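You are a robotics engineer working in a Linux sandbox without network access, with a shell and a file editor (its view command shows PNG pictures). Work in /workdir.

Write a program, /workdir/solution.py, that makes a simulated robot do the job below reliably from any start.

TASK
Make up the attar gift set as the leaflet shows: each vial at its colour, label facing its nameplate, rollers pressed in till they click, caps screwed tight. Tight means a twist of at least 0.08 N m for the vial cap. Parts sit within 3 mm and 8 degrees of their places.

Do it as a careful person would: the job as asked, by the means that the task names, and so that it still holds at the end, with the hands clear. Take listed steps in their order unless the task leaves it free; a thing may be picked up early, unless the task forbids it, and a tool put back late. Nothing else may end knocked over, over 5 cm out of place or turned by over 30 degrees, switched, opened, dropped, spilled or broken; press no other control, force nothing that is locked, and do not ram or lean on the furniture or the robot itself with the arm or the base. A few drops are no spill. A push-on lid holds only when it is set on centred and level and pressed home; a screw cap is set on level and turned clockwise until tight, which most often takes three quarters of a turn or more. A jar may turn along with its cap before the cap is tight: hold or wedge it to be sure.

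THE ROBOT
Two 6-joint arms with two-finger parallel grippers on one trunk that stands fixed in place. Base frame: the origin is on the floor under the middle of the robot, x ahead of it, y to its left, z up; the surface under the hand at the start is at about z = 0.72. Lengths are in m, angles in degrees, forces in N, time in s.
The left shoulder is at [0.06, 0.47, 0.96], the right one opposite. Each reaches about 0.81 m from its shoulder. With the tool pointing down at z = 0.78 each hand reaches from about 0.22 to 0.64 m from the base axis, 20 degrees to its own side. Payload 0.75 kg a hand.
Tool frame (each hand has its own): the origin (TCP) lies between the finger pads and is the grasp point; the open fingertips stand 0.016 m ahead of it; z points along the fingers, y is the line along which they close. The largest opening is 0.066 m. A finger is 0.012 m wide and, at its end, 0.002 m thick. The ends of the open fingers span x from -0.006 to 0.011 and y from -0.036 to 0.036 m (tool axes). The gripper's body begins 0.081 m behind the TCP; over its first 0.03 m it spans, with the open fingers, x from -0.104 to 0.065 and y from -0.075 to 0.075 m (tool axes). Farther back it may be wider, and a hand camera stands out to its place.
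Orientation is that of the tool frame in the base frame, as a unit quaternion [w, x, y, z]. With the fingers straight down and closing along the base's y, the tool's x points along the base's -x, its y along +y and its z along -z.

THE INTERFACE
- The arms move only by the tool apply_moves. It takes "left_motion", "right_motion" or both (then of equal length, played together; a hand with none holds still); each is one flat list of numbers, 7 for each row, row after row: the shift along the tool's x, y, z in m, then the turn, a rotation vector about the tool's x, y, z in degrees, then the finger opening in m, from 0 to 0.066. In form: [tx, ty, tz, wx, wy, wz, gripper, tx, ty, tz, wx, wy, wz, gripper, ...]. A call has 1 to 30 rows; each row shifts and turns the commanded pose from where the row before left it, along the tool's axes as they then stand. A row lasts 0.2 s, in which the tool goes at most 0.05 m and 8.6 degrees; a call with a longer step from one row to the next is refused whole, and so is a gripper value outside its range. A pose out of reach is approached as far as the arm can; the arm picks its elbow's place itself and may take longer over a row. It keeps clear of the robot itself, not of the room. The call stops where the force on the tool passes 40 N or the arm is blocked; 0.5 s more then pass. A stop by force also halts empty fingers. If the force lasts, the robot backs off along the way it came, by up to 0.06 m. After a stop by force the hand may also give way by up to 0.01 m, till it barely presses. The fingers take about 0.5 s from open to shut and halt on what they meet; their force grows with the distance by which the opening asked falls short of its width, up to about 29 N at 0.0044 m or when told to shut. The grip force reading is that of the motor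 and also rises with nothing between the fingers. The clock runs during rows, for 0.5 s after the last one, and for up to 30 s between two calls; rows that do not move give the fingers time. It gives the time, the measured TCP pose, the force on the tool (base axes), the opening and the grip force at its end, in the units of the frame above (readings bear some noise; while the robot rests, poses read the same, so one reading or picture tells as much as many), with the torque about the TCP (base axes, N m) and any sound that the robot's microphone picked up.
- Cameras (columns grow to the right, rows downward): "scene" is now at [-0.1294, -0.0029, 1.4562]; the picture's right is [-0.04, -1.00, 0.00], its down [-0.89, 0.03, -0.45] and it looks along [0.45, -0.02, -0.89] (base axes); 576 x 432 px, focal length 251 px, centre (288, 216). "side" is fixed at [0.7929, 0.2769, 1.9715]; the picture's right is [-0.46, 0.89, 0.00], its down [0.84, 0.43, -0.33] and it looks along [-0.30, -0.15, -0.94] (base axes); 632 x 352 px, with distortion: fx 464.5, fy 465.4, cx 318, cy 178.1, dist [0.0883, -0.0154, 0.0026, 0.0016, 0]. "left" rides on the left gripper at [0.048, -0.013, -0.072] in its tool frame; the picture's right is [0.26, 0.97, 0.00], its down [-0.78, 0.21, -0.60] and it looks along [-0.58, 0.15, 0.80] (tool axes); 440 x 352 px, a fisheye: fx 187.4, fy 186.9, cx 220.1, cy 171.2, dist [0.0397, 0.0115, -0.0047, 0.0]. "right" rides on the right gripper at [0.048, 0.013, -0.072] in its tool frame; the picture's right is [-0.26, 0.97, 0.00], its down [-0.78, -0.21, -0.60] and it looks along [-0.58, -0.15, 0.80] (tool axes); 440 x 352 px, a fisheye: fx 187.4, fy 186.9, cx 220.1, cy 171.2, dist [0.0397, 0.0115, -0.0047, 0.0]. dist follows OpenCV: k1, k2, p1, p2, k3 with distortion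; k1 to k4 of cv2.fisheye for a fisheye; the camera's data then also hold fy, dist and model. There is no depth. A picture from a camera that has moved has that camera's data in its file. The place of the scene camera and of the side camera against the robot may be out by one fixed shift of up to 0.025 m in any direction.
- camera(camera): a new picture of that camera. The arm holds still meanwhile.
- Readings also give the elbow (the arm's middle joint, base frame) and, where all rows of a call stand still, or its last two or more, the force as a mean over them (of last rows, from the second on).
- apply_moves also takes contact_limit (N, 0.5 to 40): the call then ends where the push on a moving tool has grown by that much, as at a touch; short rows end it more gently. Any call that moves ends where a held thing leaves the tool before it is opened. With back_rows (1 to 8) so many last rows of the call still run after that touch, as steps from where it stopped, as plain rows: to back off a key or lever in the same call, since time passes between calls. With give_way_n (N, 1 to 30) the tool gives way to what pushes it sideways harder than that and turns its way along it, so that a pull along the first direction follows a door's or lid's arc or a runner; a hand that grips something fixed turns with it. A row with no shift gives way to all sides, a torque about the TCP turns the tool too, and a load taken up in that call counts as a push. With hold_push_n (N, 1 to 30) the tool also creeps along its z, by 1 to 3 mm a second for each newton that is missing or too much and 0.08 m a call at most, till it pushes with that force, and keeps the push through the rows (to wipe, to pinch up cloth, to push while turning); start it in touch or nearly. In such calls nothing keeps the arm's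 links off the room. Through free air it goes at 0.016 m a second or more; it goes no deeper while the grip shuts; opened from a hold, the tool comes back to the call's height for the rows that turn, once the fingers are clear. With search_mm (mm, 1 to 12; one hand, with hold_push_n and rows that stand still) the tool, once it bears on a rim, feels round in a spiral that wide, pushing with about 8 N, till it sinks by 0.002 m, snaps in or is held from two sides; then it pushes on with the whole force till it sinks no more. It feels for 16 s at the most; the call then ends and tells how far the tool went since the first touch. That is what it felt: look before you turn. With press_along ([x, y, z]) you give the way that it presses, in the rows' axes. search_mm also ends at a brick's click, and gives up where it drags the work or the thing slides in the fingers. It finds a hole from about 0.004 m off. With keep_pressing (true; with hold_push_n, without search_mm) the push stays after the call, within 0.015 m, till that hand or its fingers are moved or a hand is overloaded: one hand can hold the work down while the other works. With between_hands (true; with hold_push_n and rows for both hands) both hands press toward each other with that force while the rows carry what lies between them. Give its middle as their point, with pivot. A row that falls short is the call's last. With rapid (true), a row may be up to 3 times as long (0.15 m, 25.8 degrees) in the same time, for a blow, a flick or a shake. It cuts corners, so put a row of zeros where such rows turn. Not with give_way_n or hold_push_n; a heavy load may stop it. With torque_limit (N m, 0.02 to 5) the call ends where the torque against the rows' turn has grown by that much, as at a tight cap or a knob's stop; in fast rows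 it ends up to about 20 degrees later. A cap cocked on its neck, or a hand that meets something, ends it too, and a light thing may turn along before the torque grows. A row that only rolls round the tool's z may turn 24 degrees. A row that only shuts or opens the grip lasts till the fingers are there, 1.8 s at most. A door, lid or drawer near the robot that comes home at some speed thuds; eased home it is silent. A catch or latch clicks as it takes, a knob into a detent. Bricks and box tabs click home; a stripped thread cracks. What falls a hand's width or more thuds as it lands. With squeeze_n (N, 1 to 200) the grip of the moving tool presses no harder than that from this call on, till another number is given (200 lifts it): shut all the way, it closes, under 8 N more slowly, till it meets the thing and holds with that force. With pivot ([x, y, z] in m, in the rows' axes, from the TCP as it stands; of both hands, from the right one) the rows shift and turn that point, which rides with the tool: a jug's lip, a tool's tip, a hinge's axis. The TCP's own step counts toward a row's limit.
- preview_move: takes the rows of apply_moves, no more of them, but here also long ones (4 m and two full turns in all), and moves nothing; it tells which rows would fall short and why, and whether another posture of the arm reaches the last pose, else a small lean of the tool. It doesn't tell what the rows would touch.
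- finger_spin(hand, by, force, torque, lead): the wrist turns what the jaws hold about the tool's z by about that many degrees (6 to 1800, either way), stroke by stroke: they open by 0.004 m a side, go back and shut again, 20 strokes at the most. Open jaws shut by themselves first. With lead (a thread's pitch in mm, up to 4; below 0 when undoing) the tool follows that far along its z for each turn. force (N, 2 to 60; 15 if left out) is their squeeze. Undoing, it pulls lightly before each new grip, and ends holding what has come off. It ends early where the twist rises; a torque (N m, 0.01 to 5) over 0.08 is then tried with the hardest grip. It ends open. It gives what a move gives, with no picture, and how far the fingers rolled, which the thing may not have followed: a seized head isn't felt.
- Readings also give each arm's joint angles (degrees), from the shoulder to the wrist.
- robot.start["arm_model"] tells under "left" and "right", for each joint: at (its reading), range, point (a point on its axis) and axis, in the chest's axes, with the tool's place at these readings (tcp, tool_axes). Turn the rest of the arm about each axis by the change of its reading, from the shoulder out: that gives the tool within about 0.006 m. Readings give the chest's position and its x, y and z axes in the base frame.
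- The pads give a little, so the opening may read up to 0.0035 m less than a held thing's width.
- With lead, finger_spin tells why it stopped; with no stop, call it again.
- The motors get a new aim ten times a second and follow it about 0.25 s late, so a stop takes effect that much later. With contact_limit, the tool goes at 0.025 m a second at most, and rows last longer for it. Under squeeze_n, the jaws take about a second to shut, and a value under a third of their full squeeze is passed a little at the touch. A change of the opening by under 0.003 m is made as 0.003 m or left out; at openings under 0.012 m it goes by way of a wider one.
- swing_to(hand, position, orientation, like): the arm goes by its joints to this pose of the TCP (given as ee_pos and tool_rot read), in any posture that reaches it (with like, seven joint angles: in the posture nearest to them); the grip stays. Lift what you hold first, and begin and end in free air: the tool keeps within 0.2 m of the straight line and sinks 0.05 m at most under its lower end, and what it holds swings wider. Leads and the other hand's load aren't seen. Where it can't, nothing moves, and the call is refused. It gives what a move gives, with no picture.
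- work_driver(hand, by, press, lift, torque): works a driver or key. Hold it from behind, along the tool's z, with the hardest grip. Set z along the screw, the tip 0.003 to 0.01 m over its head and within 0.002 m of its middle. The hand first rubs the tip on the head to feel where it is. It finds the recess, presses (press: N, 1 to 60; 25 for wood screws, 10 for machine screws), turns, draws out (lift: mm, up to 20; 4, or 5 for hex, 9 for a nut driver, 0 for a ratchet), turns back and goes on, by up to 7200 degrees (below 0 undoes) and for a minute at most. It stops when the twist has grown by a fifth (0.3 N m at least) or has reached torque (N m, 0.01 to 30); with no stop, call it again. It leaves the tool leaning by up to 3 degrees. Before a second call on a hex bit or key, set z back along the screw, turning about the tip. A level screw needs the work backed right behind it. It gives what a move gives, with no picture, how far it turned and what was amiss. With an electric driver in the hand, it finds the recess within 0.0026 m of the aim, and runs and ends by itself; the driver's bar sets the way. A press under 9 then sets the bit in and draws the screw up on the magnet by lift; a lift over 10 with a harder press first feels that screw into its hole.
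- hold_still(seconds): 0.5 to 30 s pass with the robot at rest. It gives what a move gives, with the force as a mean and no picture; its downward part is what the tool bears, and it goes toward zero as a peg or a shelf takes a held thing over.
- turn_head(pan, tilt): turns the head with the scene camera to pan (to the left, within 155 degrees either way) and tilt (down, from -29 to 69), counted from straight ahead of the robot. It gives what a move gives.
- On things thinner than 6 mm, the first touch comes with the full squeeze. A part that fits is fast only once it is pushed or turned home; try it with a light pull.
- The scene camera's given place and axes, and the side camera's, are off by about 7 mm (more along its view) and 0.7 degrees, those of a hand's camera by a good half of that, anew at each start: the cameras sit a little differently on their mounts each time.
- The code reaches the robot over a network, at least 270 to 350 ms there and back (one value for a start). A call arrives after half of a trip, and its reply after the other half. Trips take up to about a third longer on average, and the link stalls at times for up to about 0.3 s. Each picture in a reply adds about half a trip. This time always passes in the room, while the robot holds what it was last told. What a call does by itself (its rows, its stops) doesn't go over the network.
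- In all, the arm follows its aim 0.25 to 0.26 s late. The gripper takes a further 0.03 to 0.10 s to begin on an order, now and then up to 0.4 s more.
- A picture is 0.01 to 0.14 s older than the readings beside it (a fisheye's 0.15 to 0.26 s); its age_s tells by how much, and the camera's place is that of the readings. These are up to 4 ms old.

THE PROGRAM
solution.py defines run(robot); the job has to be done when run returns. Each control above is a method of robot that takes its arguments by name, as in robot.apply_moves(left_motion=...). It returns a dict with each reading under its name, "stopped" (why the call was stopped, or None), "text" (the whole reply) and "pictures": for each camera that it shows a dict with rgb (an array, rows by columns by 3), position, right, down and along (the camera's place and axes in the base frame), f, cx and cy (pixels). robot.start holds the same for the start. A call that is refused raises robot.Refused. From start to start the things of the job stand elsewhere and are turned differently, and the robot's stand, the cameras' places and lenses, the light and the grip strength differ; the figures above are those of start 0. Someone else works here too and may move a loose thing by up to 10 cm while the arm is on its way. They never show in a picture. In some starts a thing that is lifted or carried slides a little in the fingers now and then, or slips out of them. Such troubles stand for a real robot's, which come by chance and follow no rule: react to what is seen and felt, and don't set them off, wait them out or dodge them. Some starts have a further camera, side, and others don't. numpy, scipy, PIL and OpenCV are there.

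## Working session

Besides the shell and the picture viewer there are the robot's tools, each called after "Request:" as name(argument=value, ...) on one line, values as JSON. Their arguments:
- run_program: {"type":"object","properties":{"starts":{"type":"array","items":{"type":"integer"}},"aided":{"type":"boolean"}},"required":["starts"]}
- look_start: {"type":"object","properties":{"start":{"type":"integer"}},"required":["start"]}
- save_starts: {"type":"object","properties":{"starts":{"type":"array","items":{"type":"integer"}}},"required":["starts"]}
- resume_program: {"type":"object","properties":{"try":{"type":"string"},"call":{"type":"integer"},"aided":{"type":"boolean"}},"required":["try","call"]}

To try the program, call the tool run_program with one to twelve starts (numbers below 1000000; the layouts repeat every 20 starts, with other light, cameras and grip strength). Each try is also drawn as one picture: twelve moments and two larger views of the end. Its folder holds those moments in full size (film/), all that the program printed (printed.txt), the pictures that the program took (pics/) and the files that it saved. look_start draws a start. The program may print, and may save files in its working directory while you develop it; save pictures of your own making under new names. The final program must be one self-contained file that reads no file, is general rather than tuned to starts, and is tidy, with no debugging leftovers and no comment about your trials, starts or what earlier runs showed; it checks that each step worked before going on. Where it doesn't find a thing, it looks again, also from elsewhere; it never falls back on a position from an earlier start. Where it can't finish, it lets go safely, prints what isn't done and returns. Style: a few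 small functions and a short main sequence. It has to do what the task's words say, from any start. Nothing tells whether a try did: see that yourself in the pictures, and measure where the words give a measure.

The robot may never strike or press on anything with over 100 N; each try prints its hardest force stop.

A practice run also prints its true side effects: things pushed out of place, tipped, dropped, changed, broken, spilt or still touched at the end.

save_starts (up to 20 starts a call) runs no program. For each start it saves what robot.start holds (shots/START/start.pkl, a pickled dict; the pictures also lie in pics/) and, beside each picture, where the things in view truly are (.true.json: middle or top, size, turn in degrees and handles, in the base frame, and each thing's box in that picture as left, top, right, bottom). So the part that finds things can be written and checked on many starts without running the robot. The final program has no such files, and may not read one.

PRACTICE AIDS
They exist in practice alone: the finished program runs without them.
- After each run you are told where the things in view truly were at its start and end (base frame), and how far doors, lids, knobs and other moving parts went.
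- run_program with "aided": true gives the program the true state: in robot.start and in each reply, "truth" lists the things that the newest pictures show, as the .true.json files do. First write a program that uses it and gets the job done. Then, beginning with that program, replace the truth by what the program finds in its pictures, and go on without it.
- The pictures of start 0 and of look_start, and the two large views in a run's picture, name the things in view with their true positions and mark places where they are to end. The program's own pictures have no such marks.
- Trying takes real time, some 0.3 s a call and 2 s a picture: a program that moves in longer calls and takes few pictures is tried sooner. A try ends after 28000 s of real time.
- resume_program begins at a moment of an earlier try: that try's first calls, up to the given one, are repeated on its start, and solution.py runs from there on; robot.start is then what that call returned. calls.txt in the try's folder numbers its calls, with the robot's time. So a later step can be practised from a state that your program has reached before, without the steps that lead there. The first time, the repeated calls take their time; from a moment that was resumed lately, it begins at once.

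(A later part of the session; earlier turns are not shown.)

```bash
cd /workdir && cat src/d_stand.py src/d_things.py src/e_moves.py
```

```text
# ---------------------------------------------------------------- the stand, and calibration on it
STAND_TOP = TABLE + 0.024
POCKET_X = {"rose": -56, "jasmine": 0, "khus": 56}
WOOD = np.array([0.6, 0.24, 0.11])
PLATE = {"rose": np.array([1.3, 0.03, 0.03]), "jasmine": np.array([1.7, 1.3, 0.1]), "khus": np.array([0.2, 0.7, 0.25])}
ANY = np.zeros(3)
STAND = ([(box((-88, 88), (-35.8, 35.8), (0,)), ANY, False)]
         + [(box((x - 12.7, x + 12.7), (-12.7, 12.7), (0,)), ANY, False) for x in POCKET_X.values()]
         + [(box((x - 16.15, x + 16.15), (-32, -17.8), (0.6,)), WOOD - PLATE[name], False)
            for name, x in POCKET_X.items()])


def top_view(picture, image, centre, half, height, cell):
    """An image laid out on a level, with x down the rows and y along the columns."""
    span = np.arange(-half, half, cell)
    x, y = np.meshgrid(centre[0] + span, centre[1] + span, indexing="ij")
    return picture.sample(image, np.dstack([x, y, np.full_like(x, height)]))


def stand_likeness(light):
    """How much pixels look like the stand at all, and like its red, yellow and green plate."""
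    red, green, blue = np.moveaxis(light + 0.02, -1, 0)
    rose = (red > 0.6) & (green < 0.13 * red)
    jasmine = (green > 0.8) & (red > green) & (blue < 0.3 * green)
    khus = green > 1.2 * red
    wood = (red > 1.6 * green) & (red > 2.2 * blue) & (red < 1.4)
    return np.dstack([wood | rose | jasmine | khus, rose, jasmine, khus]).astype(np.float32)


def match_stand(picture, centre, half, yaws):
    """The stand's rough pose, from a template laid over the picture's top view."""
    cell = 0.003
    likeness = stand_likeness(picture.light)
    likeness[..., 0] = (2 * likeness[..., 0] - 1) * picture.free
    view = top_view(picture, likeness, centre, half + 0.105, STAND_TOP, cell)
    grid, best = np.mgrid[-35:36, -35:36].transpose(1, 2, 0) * cell / MM, (-np.inf, None)
    for yaw in yaws:
        x, y = np.moveaxis(grid @ rot_z(yaw)[:2, :2], -1, 0)
        body = 1.5 * ((abs(x) < 88) & (abs(y) < 37)) - 0.5 * ((abs(x) < 104) & (abs(y) < 56))
        plates = [2.0 * ((abs(x - at) < 20) & (abs(y + 25) < 12)) for at in POCKET_X.values()]
        template = np.dstack([body] + plates).astype(np.float32)
        _, score, _, (column, row) = cv2.minMaxLoc(cv2.matchTemplate(view, template, cv2.TM_CCORR))
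        if score > best[0]:
            position = np.r_[centre[:2] + np.array([row, column]) * cell - half, STAND_TOP]
            best = score, pose(position, rot_z(yaw))
    return best[1]


def search_stand(picture, centre, half, yaws):
    """The best outline fit of the stand near a place, where the camera's pose is only roughly known."""
    rough = match_stand(picture, centre, half, yaws)
    fits = [fit_outline([picture], STAND, rough @ from_vector([0, 0, z, 0, 0, 0]), (10, 10, 15, 4, 4, 5),
                        (6, 5, 4, 3, 2, 2)) for z in (-0.012, 0, 0.012)]
    return max(fits, key=lambda fit: fit.count)


@dataclass
class View:
    arm: Arm
    readings: np.ndarray
    picture: Picture
    stand: np.ndarray = None
    weight: np.ndarray = None
    error: float = np.inf

    def take(self, fit):
        """Keeps a good fit as the stand's pose against the camera."""
        good = fit.score > 0.6 and fit.count > 80
        self.stand = inverse(self.picture.pose) @ fit.pose if good else None
        floor = np.diag(np.repeat([0.35 * MM, 0.12 * DEG], 3) ** 2)
        self.weight = np.linalg.cholesky(np.linalg.inv(9 * np.linalg.pinv(fit.information) + floor)).T
        return good

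    def camera(self):
        arm = self.arm
        return forward(arm.hand, self.readings + arm.offset) @ arm.mount @ from_vector(arm.mount_error)

    def misfit(self, stand):
        return self.weight @ to_vector(inverse(self.camera() @ self.stand) @ stand)


def adjust(arms, views, stand):
    """Sets the joint offsets and camera mounts so that all views agree; returns the stand's pose."""
    spread = np.r_[[2 * DEG] * 6, [4 * MM] * 3, [0.5 * DEG] * 3, 3 * MM, 3 * MM, 1 * DEG]
    spread = np.r_[np.tile(spread, len(arms)), 0.1, 0.1, 0.5]

    def unpack(x):
        middle, seen = stand @ level_pose(*(x * spread)[-3:]), {}
        for arm, values in zip(arms, (x * spread)[:-3].reshape(-1, 15)):
            arm.offset, arm.mount_error, seen[arm] = values[:6], values[6:12], middle @ level_pose(*values[12:])
        return middle, seen

    def misfits(x):
        seen = unpack(x)[1]
        gaps = np.array([view.misfit(seen[view.arm]) for view in views if view.stand is not None])
        return np.r_[(gaps / (1 + (gaps ** 2).sum(1, keepdims=True) / 9) ** 0.25).ravel(), x]

    start = np.r_[np.concatenate([np.r_[arm.offset, arm.mount_error, 0, 0, 0] for arm in arms]), 0, 0, 0] / spread
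    middle, seen = unpack(least_squares(misfits, start, max_nfev=25).x)
    for view in views:
        view.picture.pose = view.camera()
        view.error = np.inf if view.stand is None else np.linalg.norm(view.misfit(seen[view.arm]))
    return middle
# ---------------------------------------------------------------- the loose parts
@dataclass(eq=False)
class Kind:
    """A part's model, with the origin at its bottom and z toward its top.

    rests are the ways it can lie on a level; twins are the poses in which its outline is the same.
    A mark, which is seen from the side that mark_side points to, tells the twins apart.
    """
    name: str
    pieces: list
    radius: float
    length: float
    rests: dict
    twins: list
    mark_side: np.ndarray = None

    @property
    def hull(self):
        return np.vstack([corners[::3] for corners, _, _ in self.pieces] + [lathe((self.radius / MM, 0))[::6]])


def lying(radius, middle, tilt=0.0):
    return pose((0, 0, radius), rot_y((90 - tilt) * DEG)) @ pose((0, 0, -middle))


def vial_kind(name, colour):
    core = np.vstack([box((-9.5, 9.5), (-8.7, 8.7), (6.5, 43.5)), box((-8.7, 8.7), (-9.5, 9.5), (6.5, 43.5))])
    step = 1 - np.array(colour)
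    pieces = [(core, step - 0.6 * step.mean(), True), (lathe((7.3, 50), (7.3, 60)), DARKER, True)]
    return Kind(name, pieces, 0.012, 0.060, {"upright": pose(), "lying": lying(0.012, 0.025)},
                [level_pose(0, 0, k * np.pi / 2) for k in range(4)], np.array([0, -1, 0]))


DARKER = -np.ones(3)
VIALS = [vial_kind("rose", (1, 0.1, 0.11)), vial_kind("jasmine", (1, 0.8, 0.1)), vial_kind("khus", (0.2, 1, 0.4))]
BALL = lathe((4.7, 16.3), (4.26, 18.3), (3, 19.9), (1.2, 20.85))
ROLLER = Kind("roller", [(lathe((4.1, 0), (4.9, 8)), DARKER, True), (lathe((7.1, 8), (7.1, 17)), DARKER, True),
                         (BALL, ANY, True)], 0.007, 0.021,
              {"lying": lying(0.007, 0.010), "tipped": lying(0.00725, 0.010, 19), "upright": pose()}, [pose()])
CAP = Kind("cap", [(lathe((11.2, 0), (11.2, 27), (10.05, 30)), np.array([-0.3, 0, 1]), True)], 0.0112, 0.030,
           {"lying": lying(0.0112, 0.015), "upright": pose()}, [pose(), pose((0, 0, 0.030), rot_y(np.pi))], -UP)


STAND_POINTS = lattice((-88, 88), (-36, 36), (-24, -24), 12)
STAND_KIND = Kind("stand", [(STAND_POINTS, ANY, True)], 0, 0, {}, [])
ROLLER_TOP = [(lathe((7.2, 17)), DARKER, False), (BALL, -DARKER, False)]
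CAP_TOP = [(lathe((10.05, 30)), ANY, False)]
NECK = [(lathe((7.3, 0)), DARKER, False), (lathe((5.2, 0)), -DARKER, False)]


@dataclass(eq=False)
class Part:
    kind: Kind
    pose: np.ndarray
    score: float = 1.0
    level: float = TABLE

    @property
    def middle(self):
        return apply(self.pose, (0, 0, self.kind.length / 2))


def fit_resting(pictures, kind, rest, start, yaw_sigma=20):
    """Fits a part that rests on a level; start is a level pose under it."""
    pieces = [(apply(rest, corners), step, solid) for corners, step, solid in kind.pieces]
    fit = fit_outline(pictures, pieces, start, (4, 4, 0.6, 0.1, 0.1, yaw_sigma), (7, 5, 3, 2, 2))
    return Part(kind, fit.pose @ rest, fit.score, start[2, 3])


def fit_anyhow(pictures, kind, spot, level=TABLE):
    """Fits of a part in all the ways it may rest near a spot, the best first."""
    fits = []
    for name, rest in kind.rests.items():
        span = (90 if kind in VIALS else 1) if name == "upright" else (180 if kind is CAP else 360)
        fits += [(fit_resting(pictures, kind, rest, level_pose(*spot[:2], yaw * DEG, level)), rest) for yaw in range(0, span, 30)]
    parts = [part for part, _ in fits]
    for part, rest in sorted(fits, key=lambda fit: -fit[0].score)[:2]:
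        base = part.pose @ inverse(rest)
        parts += [fit_resting(pictures, kind, rest, level_pose(*base[:2, 3], heading(base[:, 0]) + turn, level)) for turn in (0, np.pi)]
    return sorted(parts, key=lambda part: -part.score)


def alike(a, b):
    """Whether two fits of a part mean the same pose, but for its twins."""
    axes = slice(0, 3) if a.kind in VIALS else slice(2, 3)
    return any(((a.pose @ twin)[:3, axes] * b.pose[:3, axes]).sum(0).min() > 0.88 for twin in a.kind.twins)


def mark_seen(picture, kind, T):
    """From 1, where a picture shows the label's print or the cap's mouth where the pose T has it, to -1; 0 out of view."""
    if kind is ROLLER:
        return 0.0
    patch = apply(T, lathe((2, 0), (4.5, 0)) if kind is CAP else lattice((-7, 7), (-12, -12), (21, 42), 0.5))
    sight = picture.eye - patch.mean(0)
    facing = unit(sight) @ T[:3, :3] @ kind.mark_side
    if facing < 0.34 or np.linalg.norm(sight) > 0.23 or picture.sample(picture.free, patch).min() < 0.99:
        return 0.0
    light = picture.sample(picture.light, patch)
    if kind is CAP:
        return np.clip((0.25 - np.median(light[:, 0])) / 0.15, -1, 1)
    face = np.log(np.maximum(light.mean(1), 0) + 0.02).reshape(29, -1)
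    lines = cv2.GaussianBlur(face, (0, 0), 1, sigmaY=2.5) - cv2.GaussianBlur(face, (0, 0), 4, sigmaY=2.5)
    return np.clip(2 * np.log(np.median(abs(lines)) / (0.053 * facing) + 0.01), -1, 1)
# ---------------------------------------------------------------- keeping clear of things
# Slices of one finger: z, the x range and the y range, in mm.
FINGER = np.vstack([lattice((x0, x1), (y0, y1), (z, z), 7) for z, x0, x1, y0, y1 in (
    (16, -3, 8, 0, 2), (12, -4, 9, 0, 3), (6, -5, 10, 0, 5.5), (0, -7, 12, 1, 8), (-8, -11, 14, 1, 12),
    (-18, -15, 16, 2, 16), (-30, -20, 19, 4, 22), (-42, -25, 24, 5, 25), (-54, -27, 38, 5, 27), (-68, -27, 42, 5, 28))])
PALM = np.vstack([lattice((-30, 40), (-75, 75), (-81, -111), 30), lattice((-104, 65), (-35, 35), (-81, -141), 35),
                  lattice((-35, 35), (-35, 35), (-170, -230), 35), lattice((40, 65), (-30, 30), (-68, -68), 30)])


def finger_points(opening):
    finger = FINGER + [0, opening / 2, 0]
    return np.vstack([finger, finger * [1, -1, 1]])


def block(T, x, y, z, rounding=0):
    """An obstacle: a box whose ranges are given in mm in the frame T."""
    ranges = np.array([x, y, z]) * MM
    return inverse(T @ pose(ranges.mean(1))), (ranges[:, 1] - ranges[:, 0]) / 2 - rounding * MM, rounding * MM


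def clearance(points, blocks):
    """The least distance from the points to the obstacles; below zero within one."""
    least = np.inf
    for into, half, rounding in blocks:
        beyond = abs(apply(into, points)) - half
        distance = np.linalg.norm(np.maximum(beyond, 0), axis=-1) + np.minimum(beyond.max(-1), 0) - rounding
        least = np.minimum(least, distance.min(-1))
    return least


def slab(height):
    return block(pose((0, 0, TABLE)), (-999, 1999), (-1999, 1999), (-999, height))


def leaflet_block(x, yaw=0.0, y=(-999, 999)):
    return block(level_pose(x, 0, yaw, TABLE) @ pose(rotation=rot_y(25 * DEG)), (0, 300), y, (-99, 310))


PLATFORM = block(pose((0, 0, TABLE)), (-999, 190), (-999, 999), (-99, 115))
UNEXPLORED = (slab(95), PLATFORM, leaflet_block(0.62))


def body_points(hand, q):
    elbow, wrist, _, tool = chain(hand, q)
    return np.vstack([apply(tool, PALM), np.linspace(wrist, elbow, 8) - 0.035 * UP])


def arm_points(arm, q):
    carried = finger_points(max(arm.opening, arm.gap))
    if arm.part:
        carried = np.vstack([carried, apply(arm.held, arm.part.kind.hull)])
    return np.vstack([body_points(arm.hand, q), apply(forward(arm.hand, q), carried)])


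def travel(arm, target, blocks=UNEXPLORED):
    """Goes by the joints to a pose in free air, rising on the way as far as needed."""
    start, goal = arm.joints, arm.solve(target)

    def room(a, b):
        count = int(abs(b - a).max() / (5 * DEG)) + 3
        return clearance(np.vstack([arm_points(arm, q) for q in np.linspace(a, b, count)]), blocks)

    needed = min(room(start, start), room(goal, goal), 0.016) - 0.003
    for rise in np.array([0, 2.5, 5, 8, 12, 17, 23, 32]) * DEG:
        path = [start, start - [0, rise, 0, 0, 0, 0], goal - [0, rise, 0, 0, 0, 0], goal]
        if room(path[1], path[2]) > needed:
            break
    if not arm.follow(path[1:] if rise else [goal]):
        raise Trouble("the arm was stopped on its way")


def viewpoint(arm, target, distance, rotation, aside=0.18):
    """The tool pose with that orientation whose camera sees the target clear of the fingers."""
    eye = np.array([0.048, -0.013 if arm.hand == "left" else 0.013, -0.072])
    return pose(target - rotation @ (eye + distance * unit(np.array([-aside, 0, 1]))), rotation)


def viewpoints(arm, target, distances):
    """All reachable poses for looking at a target from above, with their joint angles."""
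    outward, found = heading(target - SHOULDER[arm.hand]), []
    for distance, aside, turn, lean, roll in itertools.product(
            distances, (0.15, 0.4), range(-160, 181, 20), range(0, 61, 15), range(6)):
        rotation = leaning(target, outward + turn * DEG, lean * DEG)[:3, :3] @ rot_z(roll * np.pi / 3)
        if (rotation @ unit(np.array([-aside, 0, 1])))[2] < -0.6 and (lean or 0 <= turn < 60):
            T = viewpoint(arm, target, distance, rotation, aside)
            found.append((T, reachable(arm.hand, T)))
    return [(T, q) for T, q in found if q is not None]


def look_at(arm, target, distances, blocks, dislike):
    """A picture of a target from the clear viewpoint whose line of sight is disliked least."""
    def cost(option):
        T, q = option
        return dislike(unit(apply(T, arm.mount[:3, 3]) - target)) + 0.15 * np.linalg.norm((q - now) * [1, 1, 1, 1, 1, 0.4])

    now = arm.joints
    for T, q in sorted(viewpoints(arm, target, distances), key=cost):
        if clearance(arm_points(arm, q), blocks) > 0.015:
            travel(arm, T, blocks)
            return arm.look()
    raise Trouble("there is no place to look from")


def park(arm):
    place = leaning(SHOULDER[arm.hand] + [0.34, 0, 0.02], 0, 0)
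    if np.linalg.norm(arm.tool[:3, 3] - place[:3, 3]) > 0.03:
        travel(arm, place)


# ---------------------------------------------------------------- calibration
def find_stand(arm):
    """Looks for the stand from above, from several places if need be."""
    for x, y, turn in ((0.46, 0, 0), (0.40, 0.08, 20), (0.50, 0, -15), (0.36, -0.05, 0)):
        middle = np.array([x, y, STAND_TOP])
        rotation = leaning(middle, heading(middle - SHOULDER[arm.hand]) + turn * DEG, 25 * DEG)[:3, :3]
        travel(arm, viewpoint(arm, middle, 0.27, rotation))
        fit = search_stand(arm.look(), middle, 0.18, np.arange(0, 360, 4) * DEG)
        if fit.score > 0.6 and fit.count > 80:
            return level_pose(*fit.pose[:2, 3], heading(fit.pose[:, 0]), STAND_TOP)
    raise Trouble("the stand was not found")


def varied(options, count):
    """So many viewpoints whose postures differ most, in an order that is short to travel."""
    features = np.array([np.r_[2 * q[:5], np.cos(q[5]), np.sin(q[5])] for _, q in options])
    chosen = [int(np.argmin(np.linalg.norm(features - features.mean(0), axis=1)))]
    while len(chosen) < count:
        chosen.append(int(np.argmax(np.linalg.norm(features[:, None] - features[chosen], axis=2).min(1))))
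    return [options[i][0] for i in sorted(chosen, key=lambda i: options[i][1][5])]


def calibrate(arms):
    """Learns where each hand truly is from many looks at the stand; returns the stand's pose."""
    for _ in range(3):
        views = []
        for arm in arms[::-1]:
            park(arm)
        for count, arm in enumerate(arms, 1):
            stand = find_stand(arm)
            options = [(T, q) for T, q in viewpoints(arm, stand[:3, 3], (0.19, 0.22))
                       if clearance(arm_points(arm, q), UNEXPLORED) > 0.025]
            for T in varied(options, 9):
                travel(arm, T)
                views.append(View(arm, arm.readings, arm.look()))
                views[-1].take(search_stand(views[-1].picture, stand[:3, 3], 0.045,
                                            heading(stand[:, 0]) + np.arange(-10, 11, 2) * DEG))
                if any(view.stand is not None for view in views):
                    stand = adjust(arms[:count], views, stand)
            park(arm)
        for view in views:
            view.take(fit_outline([view.picture], STAND, stand, (3, 3, 3, 2, 2, 2), (4, 3, 2, 2)))
        stand = adjust(arms, views, stand)
        if all(sum(view.error < 4 for view in views if view.arm is arm) >= 7 for arm in arms):
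            return stand, views
    raise Trouble("the hand cameras could not be calibrated")
```

```bash
cd /workdir && cat src/f_bench.py src/g_plan.py
```

```text
# ---------------------------------------------------------------- what is where on the table
CELL = 0.002
MAP = np.moveaxis(np.mgrid[0.19:0.72:CELL, -0.46:0.52:CELL, TABLE + 0.01:1:1][..., 0], 0, -1)
RING = lathe((8, 0), (8, 10))[::6]
VIAL_FOOT, NECK_TOP = -0.016, 0.044
EMPTY, SEATED, ROLLER_SET, CLICKED, CAP_SET, TIGHT = range(6)


def table_map(pictures, height, hiding):
    """The colours so high above the table, as most pictures agree on them; black where none shows it."""
    layers, points = [], MAP + (height - 0.01) * UP
    for picture in pictures:
        sight, at, free = points - picture.eye, picture.pixels(points), picture.free.copy()
        for corners in hiding:
            cv2.fillConvexPoly(free, cv2.convexHull(picture.pixels(corners).round().astype(np.int32)), 0)
        distance = np.linalg.norm(sight, axis=2)
        shown = (lookup(free, at) > 0.99) & (distance < 0.45) & (sight[..., 2] < -0.53 * distance)
        layers.append(np.ma.array(lookup(picture.light, at), mask=np.dstack([~shown] * 3)))
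    return np.ma.median(np.ma.array(layers), 0).filled(0).astype(np.float32)


def broad(mask, size):
    """The areas of a mask that are at least so many cells across, small holes aside."""
    closed = cv2.morphologyEx(mask.astype(np.uint8), cv2.MORPH_CLOSE, np.ones((3, 3)))
    return cv2.morphologyEx(closed, cv2.MORPH_OPEN, np.ones((size, size)))


def find_leaflet(colours):
    """The leaflet as an obstacle, from the line of its white foot."""
    white = broad(colours[..., 0] > 1.45, 7) * (MAP[..., 0] > 0.58)
    _, label, stats, _ = cv2.connectedComponentsWithStats(white)
    if len(stats) < 2 or stats[1:, cv2.CC_STAT_WIDTH].max() < 60:
        return leaflet_block(0.66)
    white = label == 1 + stats[1:, cv2.CC_STAT_WIDTH].argmax()
    columns = np.flatnonzero(white.any(0))
    x, y = MAP[white.argmax(0)[columns], columns, :2].T
    slope, foot = theilslopes(x, y, method="joint")[:2]
    return leaflet_block(foot - 0.005, -np.arctan(slope), (y[-1] / MM - 460, y[0] / MM + 460))


def find_front(colours):
    """The x of the table's front edge."""
    rows = np.median(colours[:70, (MAP[0, :, 1] > -0.05) & (MAP[0, :, 1] < 0.35)], 1)
    return MAP[1 + np.argmax(np.diff(cv2.blur(rows[:, 2] / (rows[:, 0] + 0.1), (1, 3))[:, 0])), 0, 0]


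def find_clutter(odd):
    """Broad flat things, such as the rack, as obstacles."""
    blocks = []
    for contour in cv2.findContours(broad(odd, 15), cv2.RETR_EXTERNAL, cv2.CHAIN_APPROX_SIMPLE)[0]:
        centre, size, angle = cv2.minAreaRect(contour[:, 0, ::-1].astype(np.float32))
        half = np.array(size) * CELL / MM / 2 - 1.5
        if half.max() > 35:
            T = level_pose(*(MAP[0, 0, :2] + np.array(centre) * CELL), angle * DEG, TABLE)
            blocks.append(block(T, (-half[0], half[0]), (-half[1], half[1]), (0, 13)))
    return blocks


def likeness(colours, kind):
    """How much each cell of a map looks like the middle of such a part, from 0 to 1."""
    red, green, blue = np.moveaxis(colours + 0.005, -1, 0)
    if kind is ROLLER:
        around = cv2.morphologyEx(np.where(blue < 0.006, 1, blue), cv2.MORPH_OPEN, np.ones((13, 13)))
        return cv2.GaussianBlur(np.clip(blue - np.maximum(around, 0.75), 0, 0.6) / 0.6, (0, 0), 1.5)
    like = {"cap": (blue < 0.17 * red) & (green > 0.25 * red) & (red > 0.35), "khus": green > 1.2 * red,
            "rose": (green < 0.42 * red) & (blue > 0.65 * green) & (red > 0.2),
            "jasmine": (blue < 0.45 * green) & (green > 0.45 * red) & (red > 0.3)}[kind.name].astype(np.float32)
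    return 1.3 * (cv2.GaussianBlur(like, (0, 0), 3) - cv2.blur(like, (31, 31)))


def likely_spots(maps, kind, where):
    """The places where a low and a high map suggest such a part, each with its likeness, the likeliest first."""
    like = (likeness(maps[0], kind) + likeness(maps[kind in VIALS], kind)) / 2 * where
    peaks = (like > 0.3) & (like >= cv2.dilate(like, np.ones((9, 9))))
    return sorted(zip(like[peaks], MAP[peaks]), key=lambda pair: -pair[0])


def best_pictures(pictures, spot, count):
    """The nearest pictures that show a spot from above."""
    shown = [p for p in pictures if p.sample(p.free, spot + RING).min() > 0.99 and unit(spot - p.eye)[2] < -0.5]
    return sorted(shown, key=lambda p: np.linalg.norm(p.eye - spot))[:count]


def apart(a, b):
    return np.linalg.norm((a - b)[:2])


def find_parts(pictures, maps, where, kinds):
    """The parts that the maps suggest and the pictures bear out; no roller or cap where something else fits better."""
    found = []
    for kind in kinds:
        for like, spot in likely_spots(maps, kind, where)[:6]:
            near = best_pictures(pictures, spot, 3)
            found += [(like, part) for part in (fit_anyhow(near, kind, spot)[:1] if near else []) if like + part.score > 0.9]
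    return [Part(part.kind, part.pose, like + part.score) for like, part in found
            if part.kind in VIALS or not any(
                apart(part.middle, other.middle) < 0.016 and other.kind is not ROLLER
                and other.score > part.score + (-1 if part.kind is ROLLER else 0.12) for _, other in found)]


def part_block(part):
    r, length = part.kind.radius / MM + 1, part.kind.length / MM
    return block(part.pose, (-r, r), (-r, r), (-1, length + 1), 0 if part.kind in VIALS else 4)


class Bench:
    """The arms, and where the stand, the loose parts and the obstacles were last seen."""

    def __init__(self, robot):
        self.arms = [Arm(robot, "left"), Arm(robot, "right")]
        self.stand, self.parts, self.room, self.front = None, [], list(UNEXPLORED), 0.2
        self.stage, self.tries = dict.fromkeys(VIALS, EMPTY), dict.fromkeys(VIALS, 0)
        self.mistaken, self.snags = [], []

    def use(self, arm):
        """Gets the other arm out of the way."""
        for other in self.arms:
            if other is not arm:
                park(other)
        return arm

    def nearest(self, point):
        return min(self.arms, key=lambda arm: np.linalg.norm(point - SHOULDER[arm.hand]))

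    def loose(self, kind):
        parts = [part for part in self.parts if part.kind is kind]
        if not parts:
            raise Trouble(f"no loose {kind.name} is in sight")
        return max(parts, key=lambda part: part.score)

    def pocket(self, vial, height=0.0):
        return self.stand @ pose((POCKET_X[vial.name] * MM, 0, height))

    def blocks(self, *without):
        """The obstacles on the table, without the given parts or vials in the stand."""
        blocks = self.room + self.snags + [part_block(part) for part in self.parts if part not in without]
        for vial, stage in self.stage.items():
            if stage != EMPTY and vial not in without:
                blocks += [block(self.pocket(vial), (-13, 13), (-13, 13), (0, 32)),
                           block(self.pocket(vial), (-12, 12), (-12, 12), (20, (45, 59, 72)[stage // 2]), 6)]
        return blocks + ([] if self in without else [block(self.stand, (-88, 88), (-36, 36), (-24, 0))])

    def hiding(self):
        """The seated vials as bodies that hide what is behind them."""
        return [apply(self.pocket(vial), box((-13, 13), (-13, 13), (0, (45, 58, 70)[stage // 2])))
                for vial, stage in self.stage.items() if stage != EMPTY]

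    def maps(self, pictures):
        hiding = self.hiding() + [apply(self.stand, box((-89, 89), (-37, 37), (-8, 0)))]
        return [table_map(pictures, height, hiding) for height in (0.01, 0.033)]

    def survey(self):
        """Looks the whole table over with both hand cameras, from other places after each mistake."""
        pictures, shift = [], rot_z(2.4 * len(self.mistaken)) @ [0.025 * bool(self.mistaken), 0, 0]
        for arm in self.arms:
            self.use(arm)
            for x, y in ((0.32, 0.36), (0.55, 0.36), (0.55, 0.2), (0.55, 0.04), (0.32, 0.04), (0.32, 0.2)):
                target = np.array([x, y if arm.hand == "left" else -0.85 * y, TABLE]) + shift
                pictures.append(look_at(arm, target, (0.25,), UNEXPLORED, lambda sight: -3 * sight[2]))
        self.read_table(pictures)

    def read_table(self, pictures):
        def beside(blocks, margin):
            return clearance(MAP[..., None, :], blocks) > margin

        maps = self.maps(pictures)
        self.front, self.room, self.parts = find_front(maps[0]), [PLATFORM, find_leaflet(maps[0])], []
        table = (MAP[..., 0] > self.front) & beside(self.blocks(), 0.003) & beside(self.room[1:], 0.018)
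        self.room += find_clutter(table & ((maps[0].min(2) < 0.6 * maps[0].max(2)) | (maps[0].min(2) > 1.5)))
        needs = [(vial, stage == EMPTY) for vial, stage in self.stage.items()]
        kinds = [kind for kind, need in needs + [(CAP, True), (ROLLER, min(self.stage.values()) < ROLLER_SET)] if need]
        self.parts = find_parts(pictures, maps, table & beside(self.room, 0.001) & (MAP[..., 1] > -0.41), kinds)
        for part in self.parts:
            part.score -= 0.4 * sum(kind is part.kind and apart(spot, part.middle) < 0.012 for kind, spot in self.mistaken)
        self.parts = [part for part in self.parts if part.kind not in VIALS or part is self.loose(part.kind)]

    def refit(self, pictures, part):
        """Fits of a part where it was seen and where the pictures suggest it close by, the best first."""
        near = np.linalg.norm((MAP - part.middle)[..., :2], axis=2) < 0.022
        spots = [spot for _, spot in likely_spots(self.maps(pictures), part.kind, near)[:1] if apart(spot, part.middle) > 0.003]
        return sorted((fit for spot in spots + [part.middle] for fit in fit_anyhow(pictures, part.kind, spot, part.level)), key=lambda fit: -fit.score)

    def inspect(self, part):
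        """Looks at a part from close by; returns whether its pose is sure, marked side and all."""
        arm, pictures, wanted, clear = self.use(self.nearest(part.middle)), [], UP, False
        arm.opening = OPEN
        for count in range(1, 7):
            def dislike(sight):
                again = max([sight @ unit(p.eye - part.middle) for p in pictures], default=0)
                return 8 * max(again - 0.85, 0) - 2 * min(sight @ wanted, 0.65 + 0.3 * wanted[2])

            pictures.append(look_at(arm, part.middle, (0.135, 0.165, 0.2), self.blocks() + [slab(0)], dislike))
            if count < 2:
                continue
            best, *others = self.refit(pictures[-3:], part)
            if best.score < 0.4 and count > 2:
                break
            clear = best.score > max([0.45] + [other.score + 0.08 for other in others if not alike(best, other)])
            marks = [sum(mark_seen(p, part.kind, best.pose @ twin) for p in pictures) for twin in part.kind.twins]
            order = np.argsort(marks)[::-1]
            part.pose, wanted = best.pose @ part.kind.twins[order[0]], UP
            known = len(order) == 1 or marks[order[0]] - marks[order[1]] > 0.8
            if not known:
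                sides = [(best.pose @ part.kind.twins[k])[:3, :3] @ part.kind.mark_side for k in order[:2]]
                wanted = min(sides, key=lambda side: max(side @ unit(p.eye - part.middle) for p in pictures) - side[2])
            elif part.kind is ROLLER and max(abs(unit(p.eye - part.middle) @ best.pose[:3, 1]) for p in pictures) < 0.5 and count < 4:
                wanted = best.pose[:3, 1] * np.sign(best.pose[:3, 1] @ (SHOULDER[arm.hand] - part.middle))
            elif clear:
                break
        if best.score < 0.45:
            self.mistaken.append((part.kind, part.middle))
            raise Trouble(f"the {part.kind.name} is not where it was seen")
        self.parts = [other for other in self.parts if other is part or apart(other.middle, part.middle) > 0.014]
        return known and clear
# ---------------------------------------------------------------- choosing grasps and places
HOVER = 0.045 * UP


@dataclass(eq=False)
class Grasp:
    """The tool's pose in a thing's frame, the thing's width between the pads and the opening to come with."""
    pose: np.ndarray
    width: float
    opening: float
    dislike: float


def grasps(point, width, depth, pitches, best_pitch=0, arounds=(0,), rolls=(0, 180), dislike=0.0):
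    """Grasps that have a point so deep behind the fingertips; all in mm and degrees."""
    return [Grasp(pose(np.array(point) * MM, rot_z(around * DEG) @ rot_y(np.pi - pitch * DEG) @ rot_z(roll * DEG))
                  @ pose((-2.5 * MM, 0, (depth - 16) * MM)), width * MM, (width + room) * MM,
                  dislike + min(((pitch - best_pitch) / 30) ** 2, 3) + (16 - room) / 2)
            for around in arounds for pitch in pitches for roll in rolls for room in (16, 9)]


GRASPS = {vial: grasps((0, 0, 38), 24, 8, (0, 10, 20, 30, 42, 55, 70, 90, 110, 130), arounds=(0, 90, 180, 270))
          for vial in VIALS}
GRASPS[ROLLER] = (grasps((0, 0, 12.5), 14, 3.8, (45, 55, 65, 75, 90, 105, 120), 65)
                  + grasps((0, 0, 10.5), 21, 3.8, (90,), 90, rolls=(90, 270), dislike=5))
GRASPS[CAP] = (grasps((0, 0, 20), 22.4, 7, (0, 30, 45, 60, 75, 90, 105, 120), 45)
               + grasps((0, 0, 15), 30, 8.5, (90,), 90, rolls=(90, 270), dislike=6))
LEANS = (-24, -16, -8, 0, 8, 16, 24)
STAND_GRASPS = ([grasp for x in (-28, 28) for grasp in grasps((x, 0, -4), 30.5, 7, LEANS, arounds=(90,))]
                + [grasp for x in (-56, 0, 56) for y in (-24.3, 24.3)
                   for grasp in grasps((x, y, -4), 23.3, 7, LEANS, dislike=3 + abs(x) / 10)])


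def beyond(excess, scale):
    return (np.maximum(excess, 0) / scale) ** 2


def strain(arm, T, opening, blocks):
    """How awkward it is to come down to a tool pose; infinite where it cannot be done."""
    q = reachable(arm.hand, T) if abs(T[2, 1]) < 0.1 and T[2, 2] < -0.2 else None
    if q is None or reachable(arm.hand, shifted(T, HOVER)) is None:
        return np.inf
    fingers = clearance(apply(T, finger_points(opening)), blocks)
    body = clearance(body_points(arm.hand, q), blocks + [slab(0)])
    if fingers < 0.002 or body < 0.008:
        return np.inf
    return (beyond(60 - q[2] / DEG, 15) + beyond(28 - q[4] / DEG, 10) + (q[3] / DEG / 130) ** 2
            + beyond(abs(q[5]) / DEG - 140, 15) + beyond(0.009 - fingers, 0.004) + beyond(0.025 - body, 0.012))


def stances(kind, T):
    """The poses that are all the same to a round part."""
    return [T] if kind in VIALS else [T @ level_pose(0, 0, turn * DEG) for turn in range(0, 360, 15)]


def easiest(arm, poses, grasp, blocks):
    """The least strain of holding a thing in one of some poses, and that pose."""
    return min(((strain(arm, T @ grasp.pose, grasp.opening, blocks), T) for T in poses), key=lambda pair: pair[0])


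def holds(bench, kind, T, blocks):
    """The cost and the thing's pose for each arm and grasp that can hold a part at T."""
    found = {(arm, grasp): easiest(arm, stances(kind, T), grasp, blocks) for arm in bench.arms for grasp in GRASPS[kind]}
    return {way: (cost + way[1].dislike / 2, T) for way, (cost, T) in found.items() if cost < np.inf}


def free_spots(bench, blocks):
    spots = np.mgrid[0.27:0.46:0.06, -0.3:0.36:0.06, TABLE + 0.01:1:1].reshape(3, -1).T
    return spots[(spots[:, 0] > bench.front + 0.045) & (clearance(spots[:, None], blocks) > 0.04)]


def resting_poses(kind, spot, fallen):
    """The poses in which a part may be put down at a spot."""
    rests = [kind.rests["lying"] @ twin for twin in (kind.twins if kind in VIALS and fallen else [pose()] * (kind not in VIALS))]
    rests += [kind.rests["upright"]] * (kind is not ROLLER)
    return [level_pose(*spot[:2], yaw * DEG, TABLE) @ rest for rest in rests for yaw in range(0, 360, 30)]


@dataclass
class Carry:
    cost: float
    arm: Arm = None
    grasp: Grasp = None
    start: np.ndarray = None
    end: np.ndarray = None
    final: bool = False


def cheapest(ways, T, blocks, limit):
    """Of the given holds, the one that costs least if it has to hold the part at T as well."""
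    best = limit, None
    for (arm, grasp), (cost, _) in sorted(ways.items(), key=lambda item: item[1][0]):
        if cost < best[0]:
            cost += grasp.dislike / 2 + strain(arm, T @ grasp.pose, grasp.opening, blocks)
            best = (cost, (arm, grasp)) if cost < best[0] else best
    return best


def plan_carry(bench, part, goal, goal_blocks, known):
    """The next carry of a part, if it can be grasped: to its goal, or else to a place for a new grasp."""
    blocks, best, fallen = bench.blocks(part), Carry(45), part.kind in VIALS and part.pose[2, 2] < 0.5
    places = {way: hold for way, hold in holds(bench, part.kind, goal, goal_blocks).items()
              if part.kind in VIALS or way[1].pose[2, 0] > -0.01}
    for skew in np.array([0, 18, -18, 32, -32]) * DEG:
        picks = holds(bench, part.kind, turned(part.pose, part.middle, skew * UP), blocks)
        if picks:
            break
    for way in picks:
        if known and not skew and way in places and picks[way][0] + places[way][0] < best.cost:
            best = Carry(picks[way][0] + places[way][0], *way, picks[way][1], places[way][1], True)
    raising = {(arm, grasp): (10, None) for arm in bench.arms for grasp in GRASPS[part.kind]
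               if fallen and abs(grasp.pose[2, 2] + 0.65) < 0.1}
    for spot in free_spots(bench, blocks):
        detour = 3 + 2 * np.linalg.norm(spot - goal[:3, 3]) + 2 * np.linalg.norm(spot - part.middle)
        for T in resting_poses(part.kind, spot, fallen):
            first, way = cheapest(picks, T, blocks, best.cost - detour)
            second, onward = cheapest({**raising, **places}, T, blocks, best.cost - detour - first)
            if way and onward:
                best = Carry(detour + first + second, *way, picks[way][1], T)
    return best if best.arm else None


def openness(bench, part, shift, blocks):
    """How well a part would lie for a grasp after a shift: clear of things, near a shoulder and off the table's edge."""
    middle = part.middle + shift
    far = apart(middle, SHOULDER[bench.nearest(middle).hand]) - 0.46
    room = clearance(apply(part.pose, part.kind.hull) + shift, blocks)
    return min(room, 0.025) - 0.5 * max(far, 0) - 3 * max(bench.front + 0.07 - middle[0], 0)


def sweeps(bench, part, shift, blocks):
    """The ways to shift a part with the shut fingertips: cost, arm, first and last pose.

    They go low, or else drag over the rack; from that height they would slide along a roller.
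    """
    way, length, found = unit(shift), np.linalg.norm(shift), []
    rear = part.middle + way * ((apply(part.pose, part.kind.hull) - part.middle) @ way).min()
    levels = [(0.005, 0)] + [(0.016, 0.007)] * (part.kind is not ROLLER or abs(way @ part.pose[:3, 2]) < 0.75)
    for (height, dip), arm, turn, lean, flip, gap, aside in itertools.product(
            levels, bench.arms, range(0, 360, 30), (0, 20, 40, 60), (0, 1), (0.013, 0.022, 0.032), (0, -0.004, 0.004)):
        tips = rear - gap * way + aside * np.cross(UP, way)
        tips[2] = part.level + height + 0.0055 * np.sin(lean * DEG)
        first = leaning(tips, heading(way) + turn * DEG, lean * DEG, flip) @ pose((-0.0025, 0, -0.016))
        last = shifted(first, way * (length + 0.5 * gap))
        cost = strain(arm, first, 0, blocks + [part_block(part)]) + 100 * gap + 600 * (abs(aside) + dip)
        if cost < 30:
            found.append((cost + strain(arm, last, 0, blocks), arm, shifted(first, -dip * UP), shifted(last, -dip * UP)))
    return [sweep for sweep in found if sweep[0] < 30]


def plan_sweep(bench, part):
    """The shift that best frees a part which cannot be grasped where it is, and the sweep for it."""
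    bench.snags.clear()
    blocks, hull = bench.blocks(part), apply(part.pose, part.kind.hull)
    shifts = [bench.stand[:3, :3] @ rot_z(turn * DEG) @ [length, 0, 0] for turn in range(0, 360, 18) for length in (0.025, 0.05, 0.08)]
    for shift in sorted(shifts, key=lambda shift: 0.04 * np.linalg.norm(shift) - openness(bench, part, shift, blocks)):
        room = [clearance(hull + share * shift, bench.blocks(*bench.parts)) for share in np.linspace(0, 1, 6)]
        found = sweeps(bench, part, shift, blocks) if min(room) > min(room[0], 0) - 0.002 else []
        if found:
            return shift, *min(found, key=lambda sweep: sweep[0])[1:]
    raise Trouble(f"the {part.kind.name} cannot be reached")


def stand_dislike(bench, T, blocks):
    """How badly a pose of the stand suits both arms' work at its pockets."""
    pockets = apply(T, [(x * MM, 0, 0) for x in POCKET_X.values()])
    left, right = (np.linalg.norm((pockets - SHOULDER[hand])[:, :2], axis=1) for hand in ("left", "right"))
    reach = beyond(np.minimum(left, right).max() - 0.545, 0.012) + beyond(right - 0.57, 0.04).sum() + beyond(left - 0.6, 0.06).sum()
    points = apply(T, STAND_POINTS)
    return reach + beyond(0.03 - clearance(points, blocks), 0.01) + beyond(bench.front + 0.025 - points[:, 0].min(), 0.008)


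def stand_grasps(bench):
    """The grasps of the stand, each with what the fingers have to clear: by its walls, or by a vial once it has one."""
    by_vial = [(replace(grasp, pose=inverse(bench.stand) @ bench.pocket(vial, VIAL_FOOT) @ grasp.pose), bench.blocks(vial))
               for vial in VIALS if bench.stage[vial] for grasp in GRASPS[vial]]
    return by_vial or [(grasp, bench.blocks(bench)) for grasp in STAND_GRASPS]


def slides_freely(now, goal, blocks):
    shift, turn = goal[:3, 3] - now[:3, 3], wrap(heading(goal[:, 0]) - heading(now[:, 0]))
    room = [clearance(apply(shifted(now, share * shift) @ level_pose(0, 0, share * turn), STAND_POINTS), blocks)
            for share in np.linspace(0, 1, 8)]
    return min(room) > min(room[0], 0.006) - 0.001


def plan_stand(bench):
    """A move that brings the stand where the arms can work on it, or None if it is best left where it is."""
    blocks, now = bench.blocks(bench, *VIALS), bench.stand
    picks = {(arm, grasp): grasp.dislike + strain(arm, now @ grasp.pose, grasp.opening, around)
             for arm in bench.arms for grasp, around in stand_grasps(bench)}
    picks = sorted([(cost, way) for way, cost in picks.items() if cost < np.inf], key=lambda pick: pick[0])
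    goals = [level_pose(x, y, heading(now[:, 0]) + turn * DEG, STAND_TOP) for x in np.arange(0.28, 0.47, 0.015)
             for y in np.arange(-0.15, 0.16, 0.015) for turn in range(-90, 91, 15)]
    goals = [(stand_dislike(bench, T, blocks) + np.linalg.norm(to_vector(inverse(now) @ T) * [8, 8, 0, 0, 0, 1]), T)
             for T in goals if clearance(apply(T, STAND_POINTS), blocks) > 0.008]
    if any(bench.stage.values()):
        goals = [(dislike + 20 * (not slides_freely(now, T, blocks)), T) for dislike, T in goals
                 if dislike < 30 and slides_freely(now, T, bench.room)]
    best = Carry(stand_dislike(bench, now, blocks) - 2)
    for dislike, T in sorted(goals, key=lambda goal: goal[0])[:400]:
        for cost, (arm, grasp) in picks:
            if dislike + cost < best.cost:
                total = dislike + cost + strain(arm, T @ grasp.pose, grasp.opening, blocks)
                best = Carry(total, arm, grasp, now, T, True) if total < best.cost else best
    return best if best.arm else None
```

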